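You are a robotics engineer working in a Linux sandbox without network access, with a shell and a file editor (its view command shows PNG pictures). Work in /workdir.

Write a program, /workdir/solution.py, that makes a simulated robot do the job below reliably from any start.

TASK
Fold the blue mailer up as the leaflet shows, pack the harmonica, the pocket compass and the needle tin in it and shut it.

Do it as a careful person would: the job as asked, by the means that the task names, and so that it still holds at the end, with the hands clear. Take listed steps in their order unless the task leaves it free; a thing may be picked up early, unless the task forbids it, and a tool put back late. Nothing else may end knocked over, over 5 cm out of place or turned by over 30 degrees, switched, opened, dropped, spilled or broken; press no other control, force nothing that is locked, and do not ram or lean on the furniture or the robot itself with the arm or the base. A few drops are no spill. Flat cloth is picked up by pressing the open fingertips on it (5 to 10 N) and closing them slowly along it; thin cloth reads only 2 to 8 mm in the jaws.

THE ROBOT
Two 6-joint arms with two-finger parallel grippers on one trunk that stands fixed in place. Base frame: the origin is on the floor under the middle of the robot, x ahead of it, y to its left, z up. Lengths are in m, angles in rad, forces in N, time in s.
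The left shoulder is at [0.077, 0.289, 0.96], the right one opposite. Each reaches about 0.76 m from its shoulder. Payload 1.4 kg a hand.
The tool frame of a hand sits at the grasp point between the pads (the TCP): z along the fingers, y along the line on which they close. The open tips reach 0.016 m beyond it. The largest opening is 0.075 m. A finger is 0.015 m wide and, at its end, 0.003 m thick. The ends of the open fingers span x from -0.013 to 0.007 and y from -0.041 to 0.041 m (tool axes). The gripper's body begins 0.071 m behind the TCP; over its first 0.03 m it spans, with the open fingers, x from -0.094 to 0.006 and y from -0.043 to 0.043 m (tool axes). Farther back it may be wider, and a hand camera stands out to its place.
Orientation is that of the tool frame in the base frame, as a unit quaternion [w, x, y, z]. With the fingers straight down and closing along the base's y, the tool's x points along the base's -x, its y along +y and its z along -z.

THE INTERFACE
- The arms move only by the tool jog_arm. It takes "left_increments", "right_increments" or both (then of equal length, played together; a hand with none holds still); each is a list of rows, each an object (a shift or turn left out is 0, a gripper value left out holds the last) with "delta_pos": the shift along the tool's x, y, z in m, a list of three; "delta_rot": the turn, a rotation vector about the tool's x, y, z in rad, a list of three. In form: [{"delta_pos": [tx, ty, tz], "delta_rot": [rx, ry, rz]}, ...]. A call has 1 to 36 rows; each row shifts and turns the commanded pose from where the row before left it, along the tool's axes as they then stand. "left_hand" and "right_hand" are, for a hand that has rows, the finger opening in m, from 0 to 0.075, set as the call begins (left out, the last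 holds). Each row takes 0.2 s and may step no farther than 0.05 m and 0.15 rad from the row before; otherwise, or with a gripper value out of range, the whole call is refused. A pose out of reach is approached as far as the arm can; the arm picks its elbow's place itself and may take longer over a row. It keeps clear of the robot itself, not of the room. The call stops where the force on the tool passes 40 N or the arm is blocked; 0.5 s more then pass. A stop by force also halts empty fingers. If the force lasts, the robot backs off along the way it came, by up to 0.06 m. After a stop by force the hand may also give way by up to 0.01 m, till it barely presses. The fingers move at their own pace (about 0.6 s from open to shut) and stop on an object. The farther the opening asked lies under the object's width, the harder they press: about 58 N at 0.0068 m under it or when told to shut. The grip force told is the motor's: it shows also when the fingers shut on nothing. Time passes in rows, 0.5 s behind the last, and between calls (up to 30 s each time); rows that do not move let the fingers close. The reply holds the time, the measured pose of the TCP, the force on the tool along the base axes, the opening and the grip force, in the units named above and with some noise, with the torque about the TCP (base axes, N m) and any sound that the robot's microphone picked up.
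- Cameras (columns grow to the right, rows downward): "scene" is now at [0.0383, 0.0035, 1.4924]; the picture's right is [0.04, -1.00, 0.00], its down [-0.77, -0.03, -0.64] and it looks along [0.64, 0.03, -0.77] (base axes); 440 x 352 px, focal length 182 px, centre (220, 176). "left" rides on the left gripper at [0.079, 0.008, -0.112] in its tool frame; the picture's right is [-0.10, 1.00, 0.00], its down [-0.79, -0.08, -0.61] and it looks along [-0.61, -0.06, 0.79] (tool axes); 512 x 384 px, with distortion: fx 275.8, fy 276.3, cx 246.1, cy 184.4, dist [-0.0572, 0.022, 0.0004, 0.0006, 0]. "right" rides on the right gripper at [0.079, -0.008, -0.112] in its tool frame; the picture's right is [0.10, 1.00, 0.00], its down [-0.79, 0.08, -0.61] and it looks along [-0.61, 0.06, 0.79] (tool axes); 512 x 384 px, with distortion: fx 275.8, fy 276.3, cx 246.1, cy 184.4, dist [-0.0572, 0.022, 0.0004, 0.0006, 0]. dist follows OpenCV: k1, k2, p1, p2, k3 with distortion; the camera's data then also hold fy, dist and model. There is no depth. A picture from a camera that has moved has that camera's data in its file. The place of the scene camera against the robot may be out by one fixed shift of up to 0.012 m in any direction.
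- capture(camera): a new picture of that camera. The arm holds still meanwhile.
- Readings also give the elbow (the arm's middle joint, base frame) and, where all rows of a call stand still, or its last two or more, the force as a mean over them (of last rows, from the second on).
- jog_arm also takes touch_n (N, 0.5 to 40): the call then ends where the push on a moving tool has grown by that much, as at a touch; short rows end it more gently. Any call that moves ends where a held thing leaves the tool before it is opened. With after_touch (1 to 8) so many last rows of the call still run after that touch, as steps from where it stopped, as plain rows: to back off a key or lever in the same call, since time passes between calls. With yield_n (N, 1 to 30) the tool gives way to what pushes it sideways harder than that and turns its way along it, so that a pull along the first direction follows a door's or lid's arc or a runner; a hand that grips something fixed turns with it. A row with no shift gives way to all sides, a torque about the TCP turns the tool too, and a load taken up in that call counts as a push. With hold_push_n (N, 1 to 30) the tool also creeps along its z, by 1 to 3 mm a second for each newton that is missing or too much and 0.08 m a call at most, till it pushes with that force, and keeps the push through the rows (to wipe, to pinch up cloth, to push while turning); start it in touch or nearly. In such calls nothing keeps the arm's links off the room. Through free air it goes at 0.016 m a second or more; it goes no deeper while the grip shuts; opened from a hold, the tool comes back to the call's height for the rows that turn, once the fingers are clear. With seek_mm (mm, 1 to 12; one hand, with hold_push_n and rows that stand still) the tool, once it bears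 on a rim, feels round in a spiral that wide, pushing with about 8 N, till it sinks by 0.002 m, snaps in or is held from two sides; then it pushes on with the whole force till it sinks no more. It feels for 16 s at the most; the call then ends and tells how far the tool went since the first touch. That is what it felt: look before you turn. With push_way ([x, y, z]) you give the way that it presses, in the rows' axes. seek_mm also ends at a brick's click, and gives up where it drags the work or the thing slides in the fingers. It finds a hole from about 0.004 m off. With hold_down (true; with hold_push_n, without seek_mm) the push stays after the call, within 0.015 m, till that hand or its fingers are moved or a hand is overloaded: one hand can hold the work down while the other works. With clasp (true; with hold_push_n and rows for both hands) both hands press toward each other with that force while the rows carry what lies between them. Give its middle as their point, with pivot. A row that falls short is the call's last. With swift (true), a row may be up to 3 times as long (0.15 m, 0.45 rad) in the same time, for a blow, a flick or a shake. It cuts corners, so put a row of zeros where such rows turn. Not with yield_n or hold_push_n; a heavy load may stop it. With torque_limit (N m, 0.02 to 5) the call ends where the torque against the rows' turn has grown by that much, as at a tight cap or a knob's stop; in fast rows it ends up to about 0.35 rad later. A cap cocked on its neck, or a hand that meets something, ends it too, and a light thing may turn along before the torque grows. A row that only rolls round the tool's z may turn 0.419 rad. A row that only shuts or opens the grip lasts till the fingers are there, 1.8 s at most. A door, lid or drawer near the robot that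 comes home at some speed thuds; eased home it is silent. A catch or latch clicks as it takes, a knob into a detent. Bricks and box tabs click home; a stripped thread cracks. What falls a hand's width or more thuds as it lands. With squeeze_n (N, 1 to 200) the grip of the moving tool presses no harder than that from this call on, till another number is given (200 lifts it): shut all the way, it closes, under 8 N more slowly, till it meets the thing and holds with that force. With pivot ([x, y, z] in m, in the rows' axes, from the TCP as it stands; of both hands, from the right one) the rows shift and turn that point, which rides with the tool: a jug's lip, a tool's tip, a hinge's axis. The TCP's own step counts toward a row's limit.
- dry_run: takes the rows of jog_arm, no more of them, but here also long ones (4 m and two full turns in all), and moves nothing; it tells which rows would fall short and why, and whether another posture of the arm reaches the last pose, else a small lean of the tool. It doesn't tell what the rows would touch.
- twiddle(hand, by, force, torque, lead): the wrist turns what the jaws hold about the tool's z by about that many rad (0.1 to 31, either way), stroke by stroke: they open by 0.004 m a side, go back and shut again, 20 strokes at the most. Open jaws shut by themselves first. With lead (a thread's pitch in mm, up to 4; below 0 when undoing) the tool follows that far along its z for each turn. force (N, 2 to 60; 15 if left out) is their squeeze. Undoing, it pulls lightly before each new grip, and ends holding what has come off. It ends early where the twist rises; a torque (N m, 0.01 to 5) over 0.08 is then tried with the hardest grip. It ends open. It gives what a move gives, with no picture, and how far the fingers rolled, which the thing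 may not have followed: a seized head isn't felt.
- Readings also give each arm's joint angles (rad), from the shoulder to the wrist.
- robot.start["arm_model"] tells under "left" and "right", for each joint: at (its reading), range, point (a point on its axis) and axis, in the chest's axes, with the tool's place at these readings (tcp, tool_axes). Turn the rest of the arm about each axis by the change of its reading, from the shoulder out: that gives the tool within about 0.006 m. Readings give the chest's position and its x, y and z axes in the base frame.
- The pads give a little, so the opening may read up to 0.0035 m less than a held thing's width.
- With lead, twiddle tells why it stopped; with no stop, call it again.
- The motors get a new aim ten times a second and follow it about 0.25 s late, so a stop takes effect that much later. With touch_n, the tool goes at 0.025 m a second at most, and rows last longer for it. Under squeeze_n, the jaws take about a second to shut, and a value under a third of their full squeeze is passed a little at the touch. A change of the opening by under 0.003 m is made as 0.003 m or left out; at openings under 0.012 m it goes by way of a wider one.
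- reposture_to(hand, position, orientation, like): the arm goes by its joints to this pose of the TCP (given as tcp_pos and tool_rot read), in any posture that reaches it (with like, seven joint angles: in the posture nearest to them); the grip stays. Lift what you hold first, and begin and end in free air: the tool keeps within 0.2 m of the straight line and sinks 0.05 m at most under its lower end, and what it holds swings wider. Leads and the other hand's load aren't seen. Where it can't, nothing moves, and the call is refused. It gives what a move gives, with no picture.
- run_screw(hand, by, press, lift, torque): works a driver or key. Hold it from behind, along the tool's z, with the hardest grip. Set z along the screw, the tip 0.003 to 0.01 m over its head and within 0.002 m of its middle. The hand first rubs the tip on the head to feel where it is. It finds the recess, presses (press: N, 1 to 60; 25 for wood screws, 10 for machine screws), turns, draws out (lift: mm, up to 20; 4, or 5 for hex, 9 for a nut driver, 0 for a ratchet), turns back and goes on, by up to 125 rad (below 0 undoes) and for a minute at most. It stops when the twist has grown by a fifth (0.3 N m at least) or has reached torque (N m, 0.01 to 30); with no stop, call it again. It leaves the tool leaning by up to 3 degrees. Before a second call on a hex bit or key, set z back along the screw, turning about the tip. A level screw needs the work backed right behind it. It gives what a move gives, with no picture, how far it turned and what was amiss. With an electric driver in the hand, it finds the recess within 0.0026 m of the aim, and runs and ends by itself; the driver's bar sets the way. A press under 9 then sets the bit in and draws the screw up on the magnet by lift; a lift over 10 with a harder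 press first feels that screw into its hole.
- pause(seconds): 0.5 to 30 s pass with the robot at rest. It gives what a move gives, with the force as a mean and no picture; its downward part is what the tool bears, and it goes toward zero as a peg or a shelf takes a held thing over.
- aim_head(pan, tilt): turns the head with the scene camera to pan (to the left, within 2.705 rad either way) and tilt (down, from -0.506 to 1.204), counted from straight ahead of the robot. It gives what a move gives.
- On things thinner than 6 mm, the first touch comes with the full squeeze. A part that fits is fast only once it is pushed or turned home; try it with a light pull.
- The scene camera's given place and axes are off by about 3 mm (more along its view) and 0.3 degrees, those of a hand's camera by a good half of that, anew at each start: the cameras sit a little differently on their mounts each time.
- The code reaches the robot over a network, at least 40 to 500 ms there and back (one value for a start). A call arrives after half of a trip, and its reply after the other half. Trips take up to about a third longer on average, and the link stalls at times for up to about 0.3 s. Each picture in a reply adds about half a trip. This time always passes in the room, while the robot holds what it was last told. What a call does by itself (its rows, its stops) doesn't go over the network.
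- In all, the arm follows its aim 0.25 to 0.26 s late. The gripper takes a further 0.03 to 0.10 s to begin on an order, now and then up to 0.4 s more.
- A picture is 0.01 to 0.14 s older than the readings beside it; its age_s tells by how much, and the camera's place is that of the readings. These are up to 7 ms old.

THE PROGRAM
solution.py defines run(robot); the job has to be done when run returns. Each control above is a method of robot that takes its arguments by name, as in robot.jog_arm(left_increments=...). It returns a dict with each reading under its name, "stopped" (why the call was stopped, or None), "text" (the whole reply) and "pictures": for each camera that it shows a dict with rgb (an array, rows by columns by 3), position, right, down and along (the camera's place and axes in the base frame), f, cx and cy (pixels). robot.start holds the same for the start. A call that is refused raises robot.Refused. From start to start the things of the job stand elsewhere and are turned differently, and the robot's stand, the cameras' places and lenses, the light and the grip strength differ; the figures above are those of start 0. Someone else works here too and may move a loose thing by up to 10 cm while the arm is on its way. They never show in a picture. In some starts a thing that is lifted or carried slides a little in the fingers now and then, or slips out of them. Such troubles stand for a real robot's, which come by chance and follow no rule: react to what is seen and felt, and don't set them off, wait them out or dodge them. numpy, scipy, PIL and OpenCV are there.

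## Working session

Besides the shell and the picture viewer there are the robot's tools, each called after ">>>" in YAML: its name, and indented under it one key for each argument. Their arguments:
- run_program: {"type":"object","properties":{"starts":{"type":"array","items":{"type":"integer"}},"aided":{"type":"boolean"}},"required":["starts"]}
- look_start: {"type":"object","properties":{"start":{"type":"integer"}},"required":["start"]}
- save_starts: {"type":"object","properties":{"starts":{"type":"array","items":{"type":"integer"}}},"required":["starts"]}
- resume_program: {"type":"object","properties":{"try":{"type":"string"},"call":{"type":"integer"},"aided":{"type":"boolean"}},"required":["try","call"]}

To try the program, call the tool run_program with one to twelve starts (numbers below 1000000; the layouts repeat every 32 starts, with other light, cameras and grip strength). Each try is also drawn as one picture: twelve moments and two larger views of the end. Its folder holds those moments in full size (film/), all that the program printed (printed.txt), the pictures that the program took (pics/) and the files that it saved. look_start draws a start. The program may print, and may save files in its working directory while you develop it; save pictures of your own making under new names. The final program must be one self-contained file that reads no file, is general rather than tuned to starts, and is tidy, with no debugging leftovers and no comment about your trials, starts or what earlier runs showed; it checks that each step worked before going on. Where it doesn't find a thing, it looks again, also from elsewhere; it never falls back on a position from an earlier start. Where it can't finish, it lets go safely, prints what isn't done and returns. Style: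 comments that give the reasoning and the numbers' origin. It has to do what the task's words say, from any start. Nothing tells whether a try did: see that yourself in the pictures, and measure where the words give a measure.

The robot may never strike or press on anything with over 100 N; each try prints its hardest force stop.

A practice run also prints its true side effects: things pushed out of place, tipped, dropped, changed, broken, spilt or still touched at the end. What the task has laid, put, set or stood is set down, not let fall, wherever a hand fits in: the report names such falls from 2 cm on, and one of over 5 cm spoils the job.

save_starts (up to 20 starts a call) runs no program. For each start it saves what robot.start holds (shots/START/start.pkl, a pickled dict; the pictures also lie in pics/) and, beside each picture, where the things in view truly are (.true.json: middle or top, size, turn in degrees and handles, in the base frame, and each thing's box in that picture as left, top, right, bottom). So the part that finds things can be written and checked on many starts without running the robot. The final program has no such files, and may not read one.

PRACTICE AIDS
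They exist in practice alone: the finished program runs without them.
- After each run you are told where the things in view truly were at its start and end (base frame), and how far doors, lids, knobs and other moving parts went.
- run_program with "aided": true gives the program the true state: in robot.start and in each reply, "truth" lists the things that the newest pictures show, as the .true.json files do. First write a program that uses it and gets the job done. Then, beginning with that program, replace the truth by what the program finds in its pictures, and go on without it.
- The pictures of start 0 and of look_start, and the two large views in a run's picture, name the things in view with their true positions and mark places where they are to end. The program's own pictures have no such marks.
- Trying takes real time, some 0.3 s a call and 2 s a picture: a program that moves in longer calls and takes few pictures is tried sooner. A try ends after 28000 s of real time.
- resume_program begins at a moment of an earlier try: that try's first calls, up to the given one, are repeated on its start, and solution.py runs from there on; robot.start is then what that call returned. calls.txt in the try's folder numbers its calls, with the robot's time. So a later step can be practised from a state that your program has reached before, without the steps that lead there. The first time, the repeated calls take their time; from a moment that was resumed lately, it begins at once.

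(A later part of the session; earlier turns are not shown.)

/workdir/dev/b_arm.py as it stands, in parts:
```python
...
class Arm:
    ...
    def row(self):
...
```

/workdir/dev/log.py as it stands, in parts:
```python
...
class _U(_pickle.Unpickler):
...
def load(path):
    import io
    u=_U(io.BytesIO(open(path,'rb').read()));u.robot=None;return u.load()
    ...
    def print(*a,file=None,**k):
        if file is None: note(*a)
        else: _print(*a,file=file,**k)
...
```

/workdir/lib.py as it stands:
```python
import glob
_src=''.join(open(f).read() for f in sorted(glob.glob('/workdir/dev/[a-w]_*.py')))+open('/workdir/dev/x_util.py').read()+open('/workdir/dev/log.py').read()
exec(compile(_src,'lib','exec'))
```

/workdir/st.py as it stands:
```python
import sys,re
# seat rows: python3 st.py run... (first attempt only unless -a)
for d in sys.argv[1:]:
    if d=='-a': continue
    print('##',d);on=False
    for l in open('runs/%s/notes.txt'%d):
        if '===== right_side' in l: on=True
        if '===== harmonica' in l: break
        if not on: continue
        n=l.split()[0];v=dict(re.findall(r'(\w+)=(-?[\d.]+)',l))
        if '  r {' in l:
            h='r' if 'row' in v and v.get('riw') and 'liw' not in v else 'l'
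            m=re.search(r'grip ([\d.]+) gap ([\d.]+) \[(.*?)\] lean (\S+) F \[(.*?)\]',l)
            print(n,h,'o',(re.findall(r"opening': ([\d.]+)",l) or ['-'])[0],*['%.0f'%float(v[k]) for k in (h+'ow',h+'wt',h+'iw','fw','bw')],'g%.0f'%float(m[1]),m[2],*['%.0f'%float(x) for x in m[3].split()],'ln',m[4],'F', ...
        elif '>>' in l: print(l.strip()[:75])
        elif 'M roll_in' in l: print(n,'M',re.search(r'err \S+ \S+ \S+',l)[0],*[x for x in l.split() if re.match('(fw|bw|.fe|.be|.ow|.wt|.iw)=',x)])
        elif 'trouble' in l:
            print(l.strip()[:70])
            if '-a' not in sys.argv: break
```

```bash
cd /workdir; cat dev/o_place.py; cat m2.py m3.py; cat mock.py
```

```text
FRONT, BACK, LID, TUCK = 'front wall', 'back wall', 'lid', 'tuck flap'
PIVOT = np.array([40.0, 0, 0])   # the flat blank fits in a circle of 237 mm about this point


class Placer(Packer):
    """Makes room on the table and slides the flat blank to where both hands can work on it."""

    def take_stock(self):
        views = self.survey()
        tints = [tints_of(view, self.box) for view in views]
        self.table = table = Table(views, tints, self.box)
        self.find_things(self.things, views, tints)
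        for _ in range(2):
            lost = [thing for thing in self.things if thing.pos is None]
            if lost:
                self.search_table(lost)
        for thing in self.things:
            if thing.pos is None:
                raise Trouble('the %s is nowhere to be seen' % thing.name)
        table.take_out(self.things)
        self.choose_places()

    def choose_places(self):
        """The work is done near x = 0.42, where both arms reach best, and midway between the wall and the kit."""
        table = self.table
        strip = table.places[table.bare & (np.abs(table.places[..., 0] - 0.48) < 0.06)][:, 1]
        y = np.clip(np.percentile(strip, (2, 98)).mean() - 0.03, -0.06, 0.05)
        x = max(0.42, table.edge + 0.10)
        while table.room((x, min(y, 0) + 0.04)) < 0.252 and x > table.edge + 0.07:
            x -= 0.005
        self.crosswise = x, min(y, 0), 90.0                      # the lid to the left
        self.lengthwise = max(0.42, table.edge + 0.10), y, 0.0   # the lid away from the robot
        print('   edge %.3f' % table.edge, 'C %.3f %.3f' % (x, y), 'span', np.percentile(strip, (2, 98)) * 1e3)

    def stroke(self, box):
        """The next stroke toward the crosswise place, in five stages: of those that keep the blank 12 mm from the
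        leaflet, the one that leaves the least to do."""
        shift = (Mailer(*self.crosswise).point(PIVOT) - box.point(PIVOT))[:2]
        spin = wrap(self.crosswise[2] - box.yaw)
        if np.linalg.norm(shift) < 0.012 and abs(spin) < 4:
            return []
        shares = [(a / (np.linalg.norm(shift) // 0.14 + 1), b / (abs(spin) // 55 + 1)) for b in (1, 0.5, 0) for a in (1, 0.5)]
        for a, b in shares:
            stages = [Mailer(*(box.point(PIVOT)[:2] + s * a * shift - rot_z(yaw)[:2] @ PIVOT * MM), yaw)
                      for s in np.linspace(0, 1, 5) for yaw in [box.yaw + s * b * spin]]
            rooms = [self.table.room(stage.cloud()).min() for stage in stages]
            if min(rooms) >= min(0.012, rooms[0]):
                break
        return stages

    def clear_table(self):
        """Move the things that lie where the blank will pass, or where the hands will work close over the table."""
        clouds, stages = [], [self.box]
        while stages and len(clouds) < 40:
            clouds += [stage.cloud() for stage in stages]
            stages = self.stroke(stages[-1])
        places = self.table.places.reshape(-1, 2)
        work = np.zeros(len(places), bool)
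        for (x, y, _), right, left in ((self.crosswise, -0.3, 0.4), (self.lengthwise, -0.35, 0.35)):
            ahead, beside = (places - (x, y)).T
            work |= (np.hypot(ahead, beside) < 0.235) | ((ahead > -0.06) & (ahead < 0.10) & (beside > right) & (beside < left))
        keep_out = np.vstack([cloud[:, :2] for cloud in clouds] + [places[work]])
        distance = self.table.distance(keep_out)
        for _ in range(8):
            for thing in self.things:
                if thing.pos is None or distance[self.table.cell(thing.cloud())].min() < 0.01:
                    self.park(thing, keep_out)
                    break
            else:
                return

    def slide(self, stages):
        """A fingertip of each hand presses on the blank with 7 N, and both carry it through the stages."""
        body, tip, paths = self.body, (4, 0, 14), {}
        spots = np.array([(u, v, CARD) for u in range(-100, 251, 10) for v in range(-200, 201, 10)
                          if abs(v) <= (200 if abs(u) <= 30 else 110 if abs(u) <= 80 else 60)])
        tracks = np.array([stage.point(spots) for stage in stages])
        for arm in self.arms:
            cost = np.linalg.norm(tracks[..., :2] - (0.40, self.crosswise[1] + 0.02 + 0.17 * arm.side), axis=2).max(0)
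            cost += 5 * np.maximum(self.table.edge + 0.025 - tracks[..., 0].min(0), 0)
            paths[arm] = path = tracks[:, cost.argmin()]
            self.travel(arm, path[0] + 0.05 * UP, self.outreach(arm, path[0]), tip, 0)
        body.settle(*self.arms, within=3 * MM, rounds=1)
        self.measure(None, *self.arms)
        if np.linalg.norm(self.box.point(spots) - tracks[0], axis=1).max() > 0.012:
            return
        body.follow(*(Way(arm, tip).to(path[0] + 0.008 * UP, speed=0.012).to(path[0], speed=0.004).to(push=-7 * UP, rows=2)
                      for arm, path in paths.items()))
        ways = [Way(arm, tip) for arm in paths]
        rows = int(max(np.linalg.norm(path[1] - path[0]) for path in paths.values()) / 0.008) + 1
        for way, path in zip(ways, paths.values()):
            way.to(push=-7 * UP + 4 * unit(path[1] - path[0]), rows=2)   # 4 N is about what the blank drags with
            for before, point in zip(path, path[1:]):
                way.to(point, self.outreach(way.arm, point), push=-7 * UP + 4 * unit(point - before), rows=rows)
        body.follow(*ways)
        body.follow(*(Way(arm, tip).by(-arm.lag()[:3] * (1, 1, 0), push=-7 * UP, rows=2).to(push=np.zeros(3), rows=2)
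                      .by(0.06 * UP, speed=0.012) for arm in self.arms))
        self.box = stages[-1]
        self.measure(None, *self.arms, shift=0.02)

    def place_blank(self):
        for _ in range(12):
            stages = self.stroke(self.box)
            if not stages:
                self.box = self.box.moved(self.box.x, self.box.y, wrap(self.box.yaw))
                return
            self.slide(stages)
        raise Trouble('the blank does not slide into place')
import sys
exec(open('mock.py').read().split("if __name__")[0])
LIM['limit']=6;LIM['hands']=40
for p in ['runs/068_start22/state_take_stock.txt']:
  for x,y in ((0.395,0.08),(0.415,0.08),(0.43,0.08),(0.395,0.05)):
    print('###',x,y);J=loadstate(p);J.choose_places();J.done=13
    for t in J.things: t.pos=None
    J.box=Mailer(*J.lengthwise,{k:90 for k in CREASES if k not in (LID,TUCK,'right lid wing')}).folded({LID:-6,TUCK:16})
    _mv=Folder.move_to;Job.move_to=lambda s,a,pl:_mv(s,a,(x,y,0))
    print(dry(J))
exec(open('mock.py').read().split("if __name__")[0])
_c=Folder.carry
def carry(s,arm,states,weight=0.0):
    _c(s,arm,states,weight)
    if weight==10:
        b=arm.balls();b2=arm.balls(arm.q_told)
        print('aim',np.round(arm.q_aim/DEG),'told',np.round(arm.q_told/DEG),'plate %.0f told %.0f'%(Worker.gaps(NONE,b).min()*1e3,Worker.gaps(NONE,b2).min()*1e3), 'lowest', (b[:,2]-b[:,3]).min().round(3))
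Job.carry=carry
for p in ['runs/076_start35/state_take_stock.txt']:
  for x,y in ((0.41,0.055),(0.42,0.055),(0.40,0.045),(0.42,0.045)):
    print('###',x,y);J=loadstate(p);J.done=13
    for t in J.things: t.pos=None
    J.box=Mailer(*J.lengthwise,{k:90 for k in CREASES if k not in (LID,TUCK,'right lid wing')}).folded({LID:-6,TUCK:16})
    _mv=Folder.move_to;Job.move_to=lambda s,a,pl:_mv(s,a,(x,y,0))
    LIM["limit"]=6;LIM["hands"]=35
    dry(J)
print(J.left.chain.low/DEG,J.left.chain.high/DEG)
# kinematic dry run of the whole job from a saved state: python3 mock.py runs/X/state_name.txt ...
exec(open('/workdir/lib.py').read())
import io,time,sys,traceback,builtins
def loadstate(path,robot=None):
    n,blob=open(path).read().split();u=_U(io.BytesIO(_zlib.decompress(_b64.b64decode(blob))));u.robot=robot;return u.load()
class Mock:
    truth={};n=0;last={};rows=0;tree=None
    def pause(s,**k): pass
STAT={}
def worst(kind,v):
    k=(kind,caller(4,2));STAT[k]=min(STAT.get(k,9e9),v)
_row=Arm.row
def row(a):
    r=_row(a);J=ROBOT.job
    worst('limit '+a.hand[0],np.minimum(a.q_aim-a.chain.low,a.chain.high-a.q_aim).min()/DEG)
    b=a.balls(a.q_told);worst('plate '+a.hand[0],Worker.gaps(NONE,b).min()*1e3)
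    o=J.body.other(a);worst('hands told',room_between(b,o.balls(o.q_told))*1e3)
    b=a.balls();worst('hands',room_between(b,o.balls())*1e3)
    if ROBOT.tree is None: ROBOT.tree=cKDTree(J.table.cloud)
    worst('room '+a.hand[0],(ROBOT.tree.query(b[:,:3])[0]-b[:,3]).min()*1e3)
    worst('lag '+a.hand[0],-np.linalg.norm(a.pose(a.q_told)[0]-a.pose(a.q_aim)[0])*1e3)
    return r
Arm.row=row;NONE=cKDTree(np.zeros((1,3)))
LIM={'limit':2.7,'plate':4,'hands':20,'room':12,'lag':-155}
def report():
    for (kind,who),v in STAT.items():
        if v<LIM[kind.split()[0]]: print('     !',kind,'%.0f'%v,who)
    STAT.clear()
def send(body,rows,openings=None,**k):
    ROBOT.n+=1;ROBOT.rows+=len(next(iter(rows.values())))
    for a,o in (openings or {}).items(): a.opening=a.gap=float(o)
    for a in rows: a.q=a.q_aim.copy()
    if openings and 0.012 in openings.values(): body.heard='click'
Body.send=send
Body.settle=lambda s,*a,**k:None
Job.measure=lambda s,*a,**k:None
Job.spot=lambda s,*a:True
Job.offset=lambda s,*a:0.0
Job.in_box=lambda s,*a:True
Job.holds=lambda s,*a:True
_close=Folder.close_on
def close_on(s,arm,name):
    try: _close(s,arm,name)
    except Trouble:
        pos, rot = arm.pose(arm.q_aim, np.array(TIP) * MM)
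        s.held = name, s.box.local(pos, name), s.box.frame(name)[0].T @ rot
Job.close_on=close_on
def print(*a,**k):
    if not str(a[0]).startswith(('   pinch','   seat','   slid','   pick','   park','   !!')): builtins.print(*a,**k)
def dry(J,first=None,last=None):
    global ROBOT;ROBOT=J.robot=J.body.robot=Mock();ROBOT.job=J
    for name,(_,_,f,*a) in list(zip(NAMES,J.steps()))[J.done:]:
        t=time.time();n=ROBOT.n
        try: f(*a)
        except Trouble as e:
            report();print('TROUBLE',name,e,'<'.join('%s:%d'%(f.name,f.lineno) for f in traceback.extract_tb(e.__traceback__)[:0:-1]));return False
        report()
        if VERB: print('==',name,ROBOT.n-n,'calls %.1fs'%(time.time()-t))
        if name==last: break
    return True
VERB=False
if __name__=='__main__':
    for p in sys.argv[1:]:
        print('####',p);J=loadstate(p);J.choose_places() if J.done==1 else 0;dry(J)
```

```bash
cd /workdir; python3 st.py 078_start48 078_start56 078_start41 078_start52 078_start47 | cut -c1-110
```

```text
## 078_start48
707 M err -3 1 -0.3 fw=81(+6) bw=90 lfe=89(-3) lbe=88 rfe=86 rbe=86(+7) row=38
734    >> 903.3 stopped in row 3 (right hand): the held thing left the tool
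739 r o 0 90 70 110 83 90 g50 9.0 28 -87 16 ln 1.4 F -3 -2 7
742 r o - 90 70 110 83 90 g50 8.6 27 -88 14 ln 2.1 F -0 -0 15
744 r o 0.012 90 70 109 83 90 g2 12.2 26 -88 14 ln 2.6 F -2 -1 16
747 r o - 90 69 110 83 90 g10 13.8 24 -92 8 ln 7.1 F -6 -3 31
750 r o 0 90 68 112 83 90 g50 9.0 27 -89 15 ln 0.4 F -1 0 1
753 r o - 90 68 112 83 90 g50 8.6 23 -89 13 ln 1.8 F 1 1 5
755 r o 0.012 90 69 108 83 90 g3 12.2 20 -89 12 ln 2.1 F 2 3 7
758 r o - 90 69 108 83 90 g17 13.8 17 -92 6 ln 7.1 F -6 -4 34
759    >> 926.7 stopped in row 3 (right hand): the held thing left the tool
763 r o 0 90 70 111 83 90 g50 9.0 23 -87 14 ln 0.7 F -1 -1 2
766 r o - 90 70 110 83 90 g50 8.6 20 -86 14 ln 1.2 F 0 1 6
768 r o 0.012 90 69 109 83 90 g3 12.2 20 -88 13 ln 1.1 F 1 -0 8
771 r o - 90 69 110 83 90 g18 13.4 17 -90 7 ln 7.1 F -6 -5 34
772    >> 939.6 stopped in row 2 (right hand): the held thing left the tool
782 782 trouble: the right outer wall stands at 73 degrees only @ chec
## 078_start56
662 M err -4 2 -0.2 fw=79(+11) bw=87 lfe=87(-3) lbe=84(+6) rfe=87(-4) rbe=78(+13) row=43
667 M err -4 1 0.2 fw=79(+10) bw=87 lfe=87(-3) lbe=84(+6) rfe=87(-4) rbe=78(+15) row=43(-3) rwt=1(+3)
697 r o 0 90 69 111 83 87 g50 8.5 29 -85 23 ln 0.3 F -4 -1 6
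700 r o - 90 69 111 83 87 g50 8.5 27 -87 21 ln 0.9 F -2 1 12
702 r o 0.012 90 69 108 83 87 g3 13.0 20 -86 12 ln 1.8 F 1 1 11
705 r o - 90 69 108 83 87 g18 14.2 17 -88 6 ln 5.9 F -7 -4 31
706    >> 1151.6 stopped in row 3 (right hand): the held thing left the too
710 r o 0 90 70 111 83 87 g50 8.4 19 -84 14 ln 0.3 F -1 -0 0
713 r o - 90 70 110 83 87 g50 8.4 17 -87 12 ln 0.8 F 3 3 5
715 r o 0.012 90 69 109 81 86 g1 12.6 3 -90 3 ln 2.8 F 1 2 7
718 r o - 90 69 109 82 86 g8 13.3 6 -94 -2 ln 7.0 F -6 0 31
719    >> 1169.2 stopped in row 3 (right hand): the held thing left the too
723 r o 0 90 69 110 81 86 g50 8.5 8 -90 6 ln 1.0 F -1 -1 1
726 r o - 90 69 110 81 87 g50 8.5 7 -91 5 ln 1.0 F -1 0 6
728 r o 0.012 90 69 109 81 86 g3 13.0 6 -93 4 ln 1.5 F 2 -0 6
731 r o - 90 69 108 83 87 g8 14.2 7 -94 -1 ln 4.7 F -9 -4 33
740 740 trouble: the right outer wall stands at 54 degrees only @ chec
## 078_start41
726 M err -3 1 0.3 fw=87(+6) bw=89 lfe=88(-4) lbe=90 rfe=87(-3) rbe=82(+10) row=42
751    >> 900.6 stopped in row 3 (right hand): the held thing left the tool
756 r o 0 90 70 110 87 90 g55 8.6 32 -85 17 ln -0.1 F -1 -2 4
759 r o - 90 70 110 87 90 g55 8.4 32 -89 16 ln 0.7 F -0 -0 10
761 r o 0.012 90 70 109 87 90 g0 12.5 30 -89 14 ln 1.0 F 2 -0 12
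764 r o - 90 69 110 87 90 g8 14.1 28 -92 8 ln 5.7 F -3 -4 28
767 r o 0 90 67 113 87 90 g55 8.6 23 -87 15 ln -1.0 F 1 2 -1
770 r o - 90 68 112 87 90 g55 8.4 21 -89 14 ln 0.1 F 4 4 2
772 r o 0.012 90 70 108 87 90 g2 12.7 19 -90 13 ln 0.3 F 3 3 4
775 r o - 90 69 109 87 91 g20 13.7 17 -92 6 ln 6.8 F -8 -5 32
776    >> 922.9 stopped in row 3 (right hand): the held thing left the tool
780 r o 0 90 68 112 87 91 g55 8.4 17 -86 15 ln -0.7 F 2 0 0
783 r o - 90 68 112 87 91 g55 8.4 16 -88 14 ln -0.2 F 1 1 2
785 r o 0.012 90 69 110 85 91 g1 12.5 8 -89 9 ln 0.0 F 1 1 1
788 r o - 90 72 108 89 91 g8 13.9 12 -93 3 ln 4.8 F -8 -7 33
797 797 trouble: the right side has not clicked home @ fold_side:2027
## 078_start52
658 M err -9 -1 -1.3 fw=82(+7) bw=87 lfe=85 lbe=76(+15) rfe=86 rbe=80(+11) row=42(+8)
663 M err -7 -2 -0.1 fw=82(+10) bw=87 lfe=85 lbe=76(+15) rfe=86 rbe=80(+13) row=42
691 r o 0 90 69 111 82 88 g59 8.4 27 -85 23 ln -0.3 F -0 1 3
694 r o - 90 70 111 82 88 g59 8.4 26 -88 22 ln 0.2 F -1 1 10
696 r o 0.012 90 69 109 85 88 g2 12.8 13 -88 7 ln 1.0 F 1 1 8
699 r o - 90 72 108 84 88 g6 13.4 10 -89 1 ln 5.3 F -9 -1 30
702 r o 0 90 75 105 82 88 g59 8.4 13 -87 6 ln 0.1 F -1 0 -2
705 r o - 90 75 105 82 88 g59 8.4 11 -90 5 ln 0.5 F 3 2 1
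707 r o 0.012 90 80 100 82 88 g2 12.6 10 -91 5 ln 2.2 F 4 2 2
710 r o - 90 80 100 82 88 g8 13.8 8 -92 -2 ln 5.4 F -8 -0 29
713 r o 0 90 78 102 82 88 g59 8.4 13 -87 6 ln 0.7 F -2 -1 0
716 r o - 90 78 102 82 88 g59 8.4 11 -87 5 ln 0.8 F 5 0 5
718 r o 0.012 90 78 102 82 88 g0 12.5 10 -88 4 ln 0.9 F 1 0 5
721 r o - 90 79 101 83 88 g6 13.4 9 -91 -0 ln 3.7 F -6 -3 28
730 730 trouble: the right side has not clicked home @ fold_side:2027
## 078_start47
722 M err -3 4 0.2 fw=89 bw=88 lfe=88(-4) lbe=91 rfe=87(-4) rbe=86(+8) row=58(-20)
749    >> 941.2 stopped in row 3 (right hand): the held thing left the tool
752    >> 945.2 stopped in row 2 (right hand): the held thing left the tool
756 r o 0 90 69 112 89 89 g59 8.5 33 -87 28 ln -0.4 F 0 1 4
759 r o - 90 69 111 89 89 g58 8.5 31 -87 25 ln 0.6 F -3 1 15
761 r o 0.012 90 70 108 89 89 g0 12.6 23 -87 14 ln 1.2 F 0 1 9
764 r o - 90 69 109 89 89 g11 14.4 20 -89 8 ln 6.1 F -5 -5 29
767 r o 0 90 68 112 89 89 g58 8.1 18 -86 15 ln 0.1 F -0 1 -2
770 r o - 90 68 112 89 89 g58 8.1 16 -88 13 ln 0.6 F 3 4 2
772 r o 0.012 90 77 104 88 89 g2 12.6 10 -90 9 ln 2.1 F 1 4 2
775 r o - 90 79 101 90 89 g11 14.1 9 -92 4 ln 6.3 F -6 -5 30
776    >> 968.0 heard: click
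778 r o 0 90 80 101 90 89 g58 8.5 13 -87 10 ln 0.6 F -0 1 -2
781 r o - 90 80 101 90 89 g58 8.5 12 -88 9 ln 0.6 F 2 2 1
783 r o 0.012 90 80 100 89 89 g1 12.6 11 -89 8 ln 0.7 F 2 2 5
786 r o - 90 82 99 91 89 g5 13.3 10 -91 4 ln 4.1 F -6 -5 30
858 M err -3 -3 -0.0 fw=89(+9) bw=89 lfe=88 lbe=86(+14) low=41 rfe=90 rbe=90 row=90 rwt=83(+8) riw=98(-8)
887 l o 0 90 76 93 89 89 g49 15.5 30 80 25 ln -1.2 F -6 5 9
890 l o - 90 75 105 89 89 g57 8.5 28 85 22 ln 1.0 F -2 -0 12
891    >> 1089.0 heard: click
892 l o 0.012 90 93 88 89 89 g5 12.6 21 89 10 ln 2.0 F 1 1 12
895 l o - 90 93 86 89 89 g11 13.3 17 91 5 ln 6.6 F -4 4 27
```

```bash
cd /workdir; python3 st.py 078_start54 078_start57 078_start45 078_start37 078_start34 078_start60 078_start44 | cut -c1-100; cat slot.py tab.py | head -40
```

```text
## 078_start54
698 M err -6 1 -1.0 fw=85(+5) bw=89(-3) lfe=88(-4) lbe=86(+5) rfe=85 rbe=88(+7) row=44
704 M err -6 0 -1.0 fw=85(+5) bw=89 lfe=88(-4) lbe=86(+5) rfe=85 rbe=88(+8) row=44
734 r o 0 90 70 110 86 90 g56 8.5 32 -85 25 ln -0.3 F -1 0 5
737 r o - 90 71 109 86 90 g56 8.5 29 -86 22 ln 0.4 F -1 1 12
739 r o 0.012 90 70 109 86 90 g2 12.7 21 -88 12 ln 1.6 F -0 1 11
742 r o - 90 69 110 86 90 g11 13.4 19 -88 6 ln 5.8 F -6 -2 28
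743    >> 884.8 stopped in row 3 (right hand): the held thing left the tool
747 r o 0 90 70 111 86 90 g56 8.5 18 -88 15 ln -0.1 F 2 1 0
750 r o - 90 70 111 86 90 g56 8.5 16 -88 12 ln 0.0 F 5 4 1
752 r o 0.012 90 78 102 86 90 g1 12.7 12 -90 11 ln 1.7 F 4 5 2
753    >> 894.0 heard: click
755 r o - 90 94 86 86 90 g16 13.1 9 -91 1 ln 6.1 F -11 -1 31
756    >> 896.9 stopped in row 2 (right hand): the held thing left the tool
829 M err -3 2 0.0 fw=89(+8) bw=89 lfe=88(+10) lbe=84(+20) low=40 rfe=90 rbe=90 row=90 rwt=85(+6) ri
856    >> 1002.5 stopped in row 3 (left hand): the held thing left the tool
861 l o 0 90 70 110 89 89 g56 8.5 32 77 28 ln -0.7 F -0 -2 4
864 l o - 90 70 110 89 89 g56 8.5 30 77 25 ln -0.2 F -1 -3 12
865    >> 1011.5 heard: click
866 l o 0.012 90 89 92 89 89 g3 12.9 20 80 12 ln 0.3 F 2 -3 8
869 l o - 90 93 87 89 89 g7 13.5 18 81 9 ln 3.9 F -3 1 24
## 078_start57
722 M err -6 1 -0.4 fw=78(+12) bw=87(-3) lfe=89(-4) lbe=87(+3) rfe=84 rbe=84(+11) row=57(-17)
752 r o 0 90 70 111 80 88 g59 8.4 27 -84 17 ln 0.1 F -2 -0 6
755 r o - 90 70 110 80 88 g59 8.4 26 -85 15 ln 0.7 F -2 1 13
757 r o 0.012 90 70 109 80 88 g0 12.3 26 -85 15 ln 1.6 F -3 0 17
760 r o - 90 69 110 80 88 g10 14.1 22 -86 9 ln 5.8 F -7 -3 35
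763 r o 0 90 70 111 80 88 g59 8.4 26 -84 16 ln 0.1 F -0 -0 1
766 r o - 90 70 110 80 88 g59 8.4 24 -85 15 ln 0.7 F 4 3 3
768 r o 0.012 90 69 110 80 87 g5 10.6 22 -84 15 ln 1.4 F 2 2 7
771 r o - 90 69 110 80 87 g20 14.3 22 -88 9 ln 7.9 F -8 -2 37
772    >> 981.2 stopped in row 3 (right hand): the held thing left the tool
776 r o 0 90 70 111 80 87 g59 8.4 25 -83 16 ln -0.2 F -0 1 -1
779 r o - 90 70 111 80 87 g59 8.4 23 -84 15 ln -0.0 F 5 2 5
781 r o 0.012 90 69 110 80 87 g1 12.5 21 -85 15 ln -0.3 F 4 1 6
782    >> 991.2 heard: click
784 r o - 90 84 96 80 87 g5 13.3 20 -88 7 ln 4.5 F -11 -2 34
852 M err -1 3 0.3 fw=88(+15) bw=88 lfe=89(+3) lbe=85(+13) low=41 rfe=89 rbe=89 row=90(-3) rwt=84(+6
882 l o 0 90 70 111 88 89 g59 8.6 30 77 24 ln -1.3 F 2 -4 5
885 l o - 90 70 110 88 89 g58 8.6 27 78 21 ln -0.5 F 2 -4 11
887 l o 0.012 90 70 109 88 88 g3 12.9 20 80 12 ln -0.1 F 1 -1 10
890 l o - 90 69 110 88 89 g11 14.3 17 81 5 ln 3.9 F -4 4 26
893 l o 0 90 71 110 88 89 g59 8.6 21 79 15 ln -1.4 F 2 -4 -0
896 l o - 90 72 108 88 89 g59 8.6 18 82 12 ln -0.1 F 4 -5 4
897    >> 1118.2 heard: click
898 l o 0.012 90 81 100 88 89 g1 12.7 14 85 10 ln 1.1 F 3 -4 4
901 l o - 90 94 86 89 89 g9 14.1 11 88 2 ln 6.6 F -3 0 27
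## 078_start45
649 M err -4 2 -0.9 fw=90 bw=89 lfe=88(-4) lbe=90 rfe=87(-3) rbe=86(+11) row=40(-3)
676    >> 873.1 stopped in row 3 (right hand): the held thing left the tool
681 r o 0 90 71 109 90 89 g58 8.6 31 -86 19 ln 0.5 F -2 -1 4
684 r o - 90 71 109 90 89 g58 8.5 29 -89 17 ln 1.5 F -0 1 11
685    >> 882.6 heard: click
686 r o 0.012 90 92 89 90 89 g0 11.4 24 -90 10 ln 2.0 F 2 2 12
689 r o - 90 94 86 90 89 g10 13.1 22 -95 4 ln 7.0 F -4 -2 28
759 M err -1 0 -0.2 fw=89(+6) bw=89 lfe=88(-3) lbe=87(+18) low=42 rfe=90 rbe=90 row=90(-3) rwt=94(-6
786    >> 996.1 stopped in row 3 (left hand): the held thing left the tool;
791 l o 0 90 70 110 89 89 g58 8.6 31 84 23 ln -1.0 F 2 -2 3
794 l o - 90 71 109 89 89 g58 8.3 28 83 20 ln -0.6 F 1 -3 11
796 l o 0.012 90 69 110 89 89 g3 13.0 22 84 12 ln -0.2 F 1 -0 10
797    >> 1007.9 heard: click
799 l o - 90 93 87 89 89 g9 13.9 18 86 5 ln 3.7 F -4 2 26
## 078_start37
688 M err -6 -1 -0.0 fw=83(+7) bw=88 lfe=88(-3) lbe=88(+5) rfe=86(-3) rbe=82(+16) row=42
694 M err -6 -1 0.2 fw=83(+7) bw=88 lfe=88(-3) lbe=88(+5) rfe=86(-3) rbe=82(+18) row=42
720    >> 997.6 stopped in row 3 (right hand): the held thing left the tool
724 r o 0 90 72 108 83 89 g53 8.6 28 -87 25 ln -0.2 F -1 1 5
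727 r o - 90 73 107 83 89 g53 8.4 26 -87 23 ln 0.4 F 1 1 10
728    >> 1006.8 heard: click
729 r o 0.012 90 81 100 88 89 g1 12.7 14 -89 9 ln 1.4 F 1 0 11
732 r o - 90 81 99 87 89 g7 13.8 12 -92 2 ln 4.2 F -8 -2 30
804 M err -1 2 1.3 fw=89(+12) bw=89 lfe=88 lbe=86(+17) low=41 rfe=90 rbe=90 row=90 rwt=83(+8) riw=98
830    >> 1132.3 stopped in row 3 (left hand): the held thing left the tool
835 l o 0 90 69 111 88 88 g53 8.4 30 82 25 ln -0.4 F -1 -2 4
838 l o - 90 69 111 88 88 g53 8.4 27 82 22 ln 0.2 F 0 -3 10
840 l o 0.012 90 69 109 88 88 g0 12.7 21 85 13 ln 0.9 F 1 -2 9
842    >> 1146.2 heard: click
843 l o - 90 95 86 88 88 g2 13.0 18 87 7 ln 5.4 F -3 -0 25
## 078_start34
728 M err -3 1 -0.9 fw=86(+8) bw=86 lfe=88(-4) lbe=86(+4) rfe=86 rbe=85(+10) row=43
734 M err -3 -0 -0.6 fw=86(+10) bw=86 lfe=88(-4) lbe=86(+4) rfe=86 rbe=85(+11) row=43
763 r o 0 90 79 89 86 87 g46 16.7 30 -82 26 ln -1.6 F -6 -4 9
766 r o - 90 76 92 86 87 g41 16.0 27 -82 24 ln -1.2 F -2 -2 13
768 r o 0.012 90 75 94 86 87 g32 15.6 26 -83 24 ln -1.0 F -2 -1 11
769    >> 952.2 heard: click
769    >> 952.2 stopped in row 5 (right hand): the held thing left the tool
773 r o - 90 94 87 88 87 g6 10.3 22 -88 9 ln 4.1 F -1 1 20
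845 M err -4 3 0.6 fw=89(+7) bw=88 lfe=88(-5) lbe=86(+26) low=44 rfe=90 rbe=90 row=90 rwt=94(-4) riw
875 l o 0 90 69 111 89 88 g54 8.4 32 82 24 ln -0.8 F -1 -2 5
878 l o - 90 69 111 89 88 g54 8.4 30 83 23 ln -0.0 F -0 -4 12
879    >> 1069.8 heard: click
880 l o 0.012 90 82 98 88 88 g0 12.5 24 85 14 ln 0.4 F 1 -3 7
883 l o - 90 94 87 89 89 g8 14.1 21 88 7 ln 4.9 F -5 2 30
## 078_start60
790 M err -6 1 -0.3 fw=84(+3) bw=87 lfe=88(-3) lbe=86(+4) rfe=86(-3) rbe=81(+7) row=42
796 M err -6 2 -0.3 fw=84(+3) bw=87 lfe=88(-3) lbe=86(+4) rfe=86(-3) rbe=81(+7) row=42 rwt=1(+3)
823    >> 1020.0 stopped in row 3 (right hand): the held thing left the too
828 r o 0 90 70 110 86 88 g59 8.5 29 -86 23 ln -0.2 F 0 1 5
831 r o - 90 71 109 86 88 g59 8.5 26 -88 20 ln 0.4 F 0 1 13
832    >> 1028.9 heard: click
833 r o 0.012 90 92 88 88 88 g3 12.9 16 -90 8 ln 1.6 F 2 1 7
836 r o - 90 94 86 88 88 g10 13.9 13 -92 2 ln 5.3 F -6 -3 30
904 M err -2 -2 -0.1 fw=88(+14) bw=88 lfe=88(-5) lbe=83(+13) low=41 rfe=90 rbe=90 row=90 rwt=93 riw=
931    >> 1137.2 stopped in row 3 (left hand): the held thing left the tool
936 l o 0 90 68 112 89 88 g59 8.5 31 83 25 ln 0.1 F -2 2 4
939 l o - 90 69 111 89 88 g59 8.5 30 84 22 ln 0.8 F -1 -0 12
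941 l o 0.012 90 69 108 89 88 g3 12.9 25 84 15 ln 1.2 F -1 -1 10
944 l o - 90 69 108 89 89 g9 13.9 23 88 8 ln 5.3 F -2 3 27
947 l o 0 90 69 111 88 88 g59 8.5 26 85 17 ln -0.8 F 2 -4 -2
950 l o - 90 69 111 88 88 g59 8.2 23 86 15 ln 0.3 F 4 -4 4
952 l o 0.012 90 69 110 88 88 g3 12.6 21 87 15 ln 0.8 F 3 -3 4
953    >> 1158.2 heard: click
955 l o - 90 94 86 88 88 g5 13.3 17 92 5 ln 7.5 F -1 0 26
956    >> 1161.1 stopped in row 2 (left hand): the held thing left the tool
## 078_start44
957 M err -4 3 -0.5 fw=88(+6) bw=87 lfe=87(-3) lbe=87(+4) rfe=86 rbe=84(+11) row=44
984    >> 1307.0 stopped in row 3 (right hand): the held thing left the too
989 r o 0 90 70 110 88 88 g37 8.7 30 -84 26 ln 0.4 F -3 -1 5
992 r o - 90 70 110 88 87 g36 8.7 27 -83 23 ln 0.7 F -1 0 11
993    >> 1316.9 heard: click
994 r o 0.012 90 89 91 88 87 g0 11.7 18 -86 10 ln 1.7 F 2 2 6
997 r o - 90 94 86 88 87 g7 12.6 15 -86 5 ln 4.9 F -4 -0 26
1067 M err -3 3 -0.7 fw=89(+9) bw=89 lfe=88(-6) lbe=85(+15) low=40 rfe=90 rbe=90 row=90(-4) rwt=94(-
1096 l o 0 90 70 110 89 89 g52 8.4 33 80 23 ln -0.6 F 0 -1 6
1099 l o - 90 71 110 89 89 g51 8.4 31 82 20 ln 0.2 F 0 -2 11
1100    >> 1440.0 heard: click
1101 l o 0.012 90 91 90 89 89 g5 13.2 24 84 12 ln 0.6 F 2 -1 11
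1104 l o - 90 91 88 89 89 g10 14.1 22 88 5 ln 4.2 F -4 2 25
from lib import *
import glob
rows=[]
for run in ('068_start13','068_start5','068_start22','068_start24'):
    d=load(sorted(glob.glob('runs/%s/f*.pk'%run))[0]);M=d['box']
    for (u0,v0,w) in ((0,83,3),(0,-83,3),(0,220,3),(0,-220,3)):
        c=M.point((u0,v0,w));cand=[]
        for V in d['views']:
            px=V.project(c)
            if (px>20).all() and (px<V.size-20).all() and not V.hidden[int(px[1])-12:int(px[1])+12,int(px[0])-12:int(px[0])+12].any():
                cand.append((np.linalg.norm(V.pos-c)/max(.2,unit(V.pos-c)[2]),id(V),V))
        cand.sort();ims=[]
        for _,_,V in cand[:2]:
            g=np.mgrid[-20:20:0.2,-12:12:0.2]
            P=M.point(np.stack([g[0]+u0,np.sign(v0)*g[1]+v0,g[0]*0+w],-1));px=V.project(P).astype(np.float32)
            im=cv2.remap(V.rgb[:,:,::-1].copy(),px[...,0],px[...,1],cv2.INTER_CUBIC)
            for k in range(-10,11,5): cv2.line(im,(60+k*5,0),(60+k*5,12 if k else 30),(0,255,255),1)
            for k in range(-15,16,5): cv2.line(im,(0,100+k*5),(8 if k else 20,100+k*5),(0,255,255),1)
            ims.append(im)
        while len(ims)<2: ims.append(np.zeros((200,120,3),np.uint8))
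        rows.append(np.hstack(ims))
cv2.imwrite('v/a.png',cv2.resize(np.vstack([np.hstack(rows[i:i+4]) for i in range(0,16,4)]),None,fx=1.4,fy=1.4))
import json,pickle,sys,glob,numpy as np
from PIL import Image
N=sorted(int(p.split('/')[1]) for p in glob.glob('shots/*'))
for n in N:
    th={}
    for c in ['scene','left','right']:
        for t in json.load(open(f'shots/{n}/pics/000_{c}.true.json'))['things']: th[t['name']]=t
    s=pickle.load(open(f'shots/{n}/start.pkl','rb'))
    print(n,'L',s['left_tcp_pos'],'R',s['right_tcp_pos'],s['head pan, tilt'],s['chest position'])
    for k,t in th.items():
        if k=='blue mailer' or not k.startswith('blue mailer'): print('    ',k,t.get('centre'),t.get('size'),t.get('yaw'))
ims=[Image.open(f'shots/{n}/pics/000_scene.png') for n in N[:16]]
W=Image.new('RGB',(440*4,352*4))
for i,m in enumerate(ims): W.paste(m,(i%4*440,i//4*352))
W.save('v/scenes.png')
```

```bash
cd /workdir; cat > st2.py <<'E'
import sys,re,numpy as np
D=np.pi/180
def tab(o,t,i,L=61.5):
    a=np.array([o,o+t,o+t+i])*D;l=np.array([63,6.8,L])
    return 88.3+l@np.cos(a),1.5+l@np.sin(a)
for d in sys.argv[1:]:
    print('##',d);on=False;row=[]
    for l in open('runs/%s/notes.txt'%d):
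        if '===== right_side' in l: on=True
        if '===== harmonica' in l: break
        if not on: continue
        v=dict(re.findall(r'(\w+)=(-?[\d.]+)',l))
        if '  r {' in l:
            h='r' if 'row' in v and v.get('riw') and 'liw' not in v else 'l'
            o=(re.findall(r"opening': ([\d.]+)",l) or ['-'])[0]
            if o=='0' and row: print(' '.join(row));row=[]
            A=[float(v[h+k]) for k in('ow','wt','iw')]
            row.append((h+' fw%.0f'%float(v['fw']) if o=='0' else '')+' [%.1f %.1f %.1f]'%(A[0],*tab(*A)))
        elif 'click' in l and '>>' in l: row.append('CLICK')
        elif 'trouble' in l: break
    print(' '.join(row))
E
python3 st2.py 078_start{48,56,41,52,47,54,57,45,37,34,60,44}
```

```text
## 078_start48
r fw83 [90.3 82.0 5.3]  [90.3 82.0 5.3]  [90.0 80.2 5.4]  [90.5 80.3 5.4]
r fw83 [90.1 82.1 5.5]  [90.3 82.0 5.5]  [89.9 78.8 5.5]  [90.5 79.3 5.4]
r fw83 [90.0 82.0 5.4]  [90.0 82.0 5.3]  [90.4 79.9 5.4]  [90.5 80.3 5.4]
## 078_start56
r fw83 [90.1 81.9 5.4]  [90.3 81.9 5.4]  [90.4 79.0 5.4]  [90.5 79.4 5.4]
r fw83 [90.1 82.0 5.4]  [90.0 82.0 5.3]  [89.9 80.3 5.4]  [90.4 80.1 5.4]
r fw81 [90.3 80.9 5.4]  [90.3 81.1 5.4]  [90.2 79.8 5.4]  [90.3 79.4 5.4]
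## 078_start41
r fw87 [90.0 82.0 5.4]  [90.1 82.1 5.3]  [89.9 80.5 5.4]  [90.4 80.6 5.4]
r fw87 [90.1 82.0 5.6]  [90.0 82.0 5.6]  [89.8 79.4 5.4]  [90.4 80.0 5.4]
r fw87 [90.0 82.0 5.5]  [90.0 82.0 5.5]  [89.9 80.8 5.4]  [89.9 82.0 5.1]
## 078_start52
r fw82 [90.0 82.1 5.4]  [90.0 82.0 5.4]  [90.1 80.3 5.4]  [90.4 81.8 5.1]
r fw82 [90.0 82.1 4.8]  [90.0 82.1 4.8]  [89.7 81.9 4.2]  [89.7 81.9 4.2]
r fw82 [90.3 82.1 4.4]  [90.2 82.1 4.4]  [89.7 81.0 4.5]  [89.8 82.0 4.3]
## 078_start47
r fw89 [90.0 82.1 5.5]  [90.3 82.0 5.4]  [89.8 79.8 5.4]  [90.5 79.9 5.4]
r fw89 [90.1 82.1 5.5]  [90.1 82.0 5.5]  [89.8 82.0 4.6]  [89.7 82.0 4.3] CLICK
r fw90 [90.3 82.0 4.2]  [90.2 82.0 4.2]  [89.7 81.3 4.2]  [89.7 81.9 4.0]
l fw89 [90.4 70.4 5.6]  [90.1 81.9 4.7] CLICK  [90.4 81.9 2.6]  [90.4 80.4 2.6]
## 078_start54
r fw86 [90.0 82.0 5.3]  [90.0 82.0 5.2]  [89.9 80.4 5.4]  [90.4 80.6 5.4]
r fw86 [90.0 82.0 5.4]  [90.0 82.0 5.4]  [89.7 82.0 4.4] CLICK  [90.4 81.9 2.5]
l fw89 [90.0 82.0 5.3]  [90.0 82.0 5.3] CLICK  [90.0 81.9 3.2]  [90.4 82.0 2.6]
## 078_start57
r fw80 [90.0 82.1 5.4]  [90.0 82.0 5.3]  [89.9 80.5 5.4]  [90.5 80.5 5.4]
r fw80 [90.0 82.0 5.4]  [90.0 82.1 5.3]  [90.4 80.2 5.4]  [90.5 80.6 5.4]
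r fw80 [90.0 82.0 5.4]  [90.0 82.1 5.4]  [89.9 80.8 5.4] CLICK  [90.4 81.9 3.6]
l fw88 [89.9 82.0 5.4]  [89.9 82.0 5.3]  [89.9 80.4 5.4]  [90.5 80.6 5.4]
l fw88 [89.9 82.0 5.3]  [89.9 82.1 5.1] CLICK  [89.7 81.9 4.1]  [90.4 81.9 2.5]
## 078_start45
r fw90 [90.0 82.0 5.2]  [90.3 82.0 5.2] CLICK  [89.6 81.9 2.8]  [90.4 81.9 2.5]
l fw89 [89.9 82.0 5.3]  [89.9 82.1 5.2]  [90.0 80.8 5.4] CLICK  [90.4 81.9 2.6]
## 078_start37
r fw83 [89.9 81.9 5.1]  [89.9 82.0 5.0] CLICK  [89.8 81.9 4.1]  [90.4 81.9 4.0]
l fw88 [90.0 82.0 5.5]  [90.0 82.0 5.4]  [89.9 80.7 5.4] CLICK  [90.0 82.1 2.4]
## 078_start34
r fw86 [90.4 68.4 5.6]  [90.4 69.9 5.6]  [90.4 70.7 5.6] CLICK  [90.4 81.9 2.5]
l fw89 [90.0 82.1 5.5]  [90.0 82.1 5.4] CLICK  [89.7 82.0 4.0]  [90.4 81.9 2.5]
## 078_start60
r fw86 [89.9 82.0 5.3]  [90.0 82.0 5.2] CLICK  [90.3 82.0 2.7]  [90.4 81.9 2.5]
l fw89 [90.0 82.0 5.5]  [90.2 82.0 5.4]  [90.1 79.4 5.4]  [90.4 79.4 5.4]
l fw88 [90.0 82.1 5.5]  [90.0 82.0 5.4]  [89.9 80.7 5.4] CLICK  [90.4 81.9 2.5]
## 078_start44
r fw88 [90.0 82.0 5.4]  [90.3 82.0 5.3] CLICK  [89.6 81.9 3.1]  [90.4 81.9 2.5]
l fw89 [90.0 82.0 5.3]  [90.0 82.1 5.3] CLICK  [90.4 82.0 2.8]  [90.4 79.9 2.8]
```

```bash
cd /workdir; python3 slot.py; python3 - <<'E'
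import json
t=json.load(open('/workdir/shots/0/pics/000_scene.true.json'))
for x in t['things']:
    if 'mailer' in x['name']: print({k:v for k,v in x.items() if k!='box'})
E
```

```text
{'name': 'blue mailer', 'centre': [0.397, 0.024, 0.741], 'size': [0.176, 0.103, 0.003], 'yaw': -75.0, 'tilt': 0, 'foot_top_z': [0.74, 0.743]}
{'name': 'blue mailer inside', 'top': [0.401, 0.025, 0.743], 'size': [0.132, 0.076], 'yaw': -75.0}
{'name': 'blue mailer left front ear', 'centre': [0.29, 0.106, 0.741], 'handles': [[0.289, 0.123, 0.741]], 'moves': 'turns', 'axis': [0.96, 0.26, 0.0], 'pivot': [0.294, 0.084, 0.741], 'now': -0.0, 'shut_open': [90.0, 0.0]}
{'name': 'blue mailer left outer wall', 'centre': [0.365, 0.14, 0.741], 'moves': 'turns', 'axis': [0.96, 0.26, 0.0], 'pivot': [0.374, 0.109, 0.741], 'now': -0.0, 'shut_open': [90.0, 0.0]}
{'name': 'blue mailer left wall top', 'centre': [0.356, 0.173, 0.741], 'moves': 'turns', 'axis': [0.96, 0.26, 0.0], 'pivot': [0.357, 0.17, 0.741], 'now': -0.0, 'shut_open': [90.0, 0.0]}
{'name': 'blue mailer front wall', 'centre': [0.317, 0.002, 0.741], 'moves': 'turns', 'axis': [-0.26, 0.96, 0.0], 'pivot': [0.347, 0.01, 0.741], 'now': 0.0, 'shut_open': [90.0, 0.0]}
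{'name': 'blue mailer left inner wall', 'centre': [0.347, 0.206, 0.741], 'handles': [[0.341, 0.229, 0.741]], 'moves': 'turns', 'axis': [0.96, 0.26, 0.0], 'pivot': [0.355, 0.176, 0.741], 'now': -0.0, 'shut_open': [90.0, 0.0]}
{'name': 'blue mailer left back ear', 'centre': [0.447, 0.149, 0.741], 'handles': [[0.439, 0.164, 0.741]], 'moves': 'turns', 'axis': [0.96, 0.26, 0.0], 'pivot': [0.455, 0.128, 0.741], 'now': 0.0, 'shut_open': [90.0, 0.0]}
{'name': 'blue mailer back wall', 'centre': [0.477, 0.046, 0.741], 'moves': 'turns', 'axis': [0.26, -0.96, 0.0], 'pivot': [0.447, 0.037, 0.741], 'now': -0.0, 'shut_open': [90.0, 0.0]}
{'name': 'blue mailer right front ear', 'centre': [0.346, -0.101, 0.741], 'handles': [[0.355, -0.117, 0.741]], 'moves': 'turns', 'axis': [-0.96, -0.26, 0.0], 'pivot': [0.338, -0.08, 0.741], 'now': -0.0, 'shut_open': [90.0, 0.0]}
{'name': 'blue mailer right outer wall', 'centre': [0.428, -0.092, 0.741], 'moves': 'turns', 'axis': [-0.96, -0.26, 0.0], 'pivot': [0.42, -0.061, 0.741], 'now': -0.0, 'shut_open': [90.0, 0.0]}
{'name': 'blue mailer left lid wing', 'centre': [0.529, 0.164, 0.741], 'handles': [[0.532, 0.188, 0.741]], 'moves': 'turns', 'axis': [0.96, 0.26, 0.0], 'pivot': [0.534, 0.141, 0.741], 'now': 0.0, 'shut_open': [90.0, 0.0]}
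```

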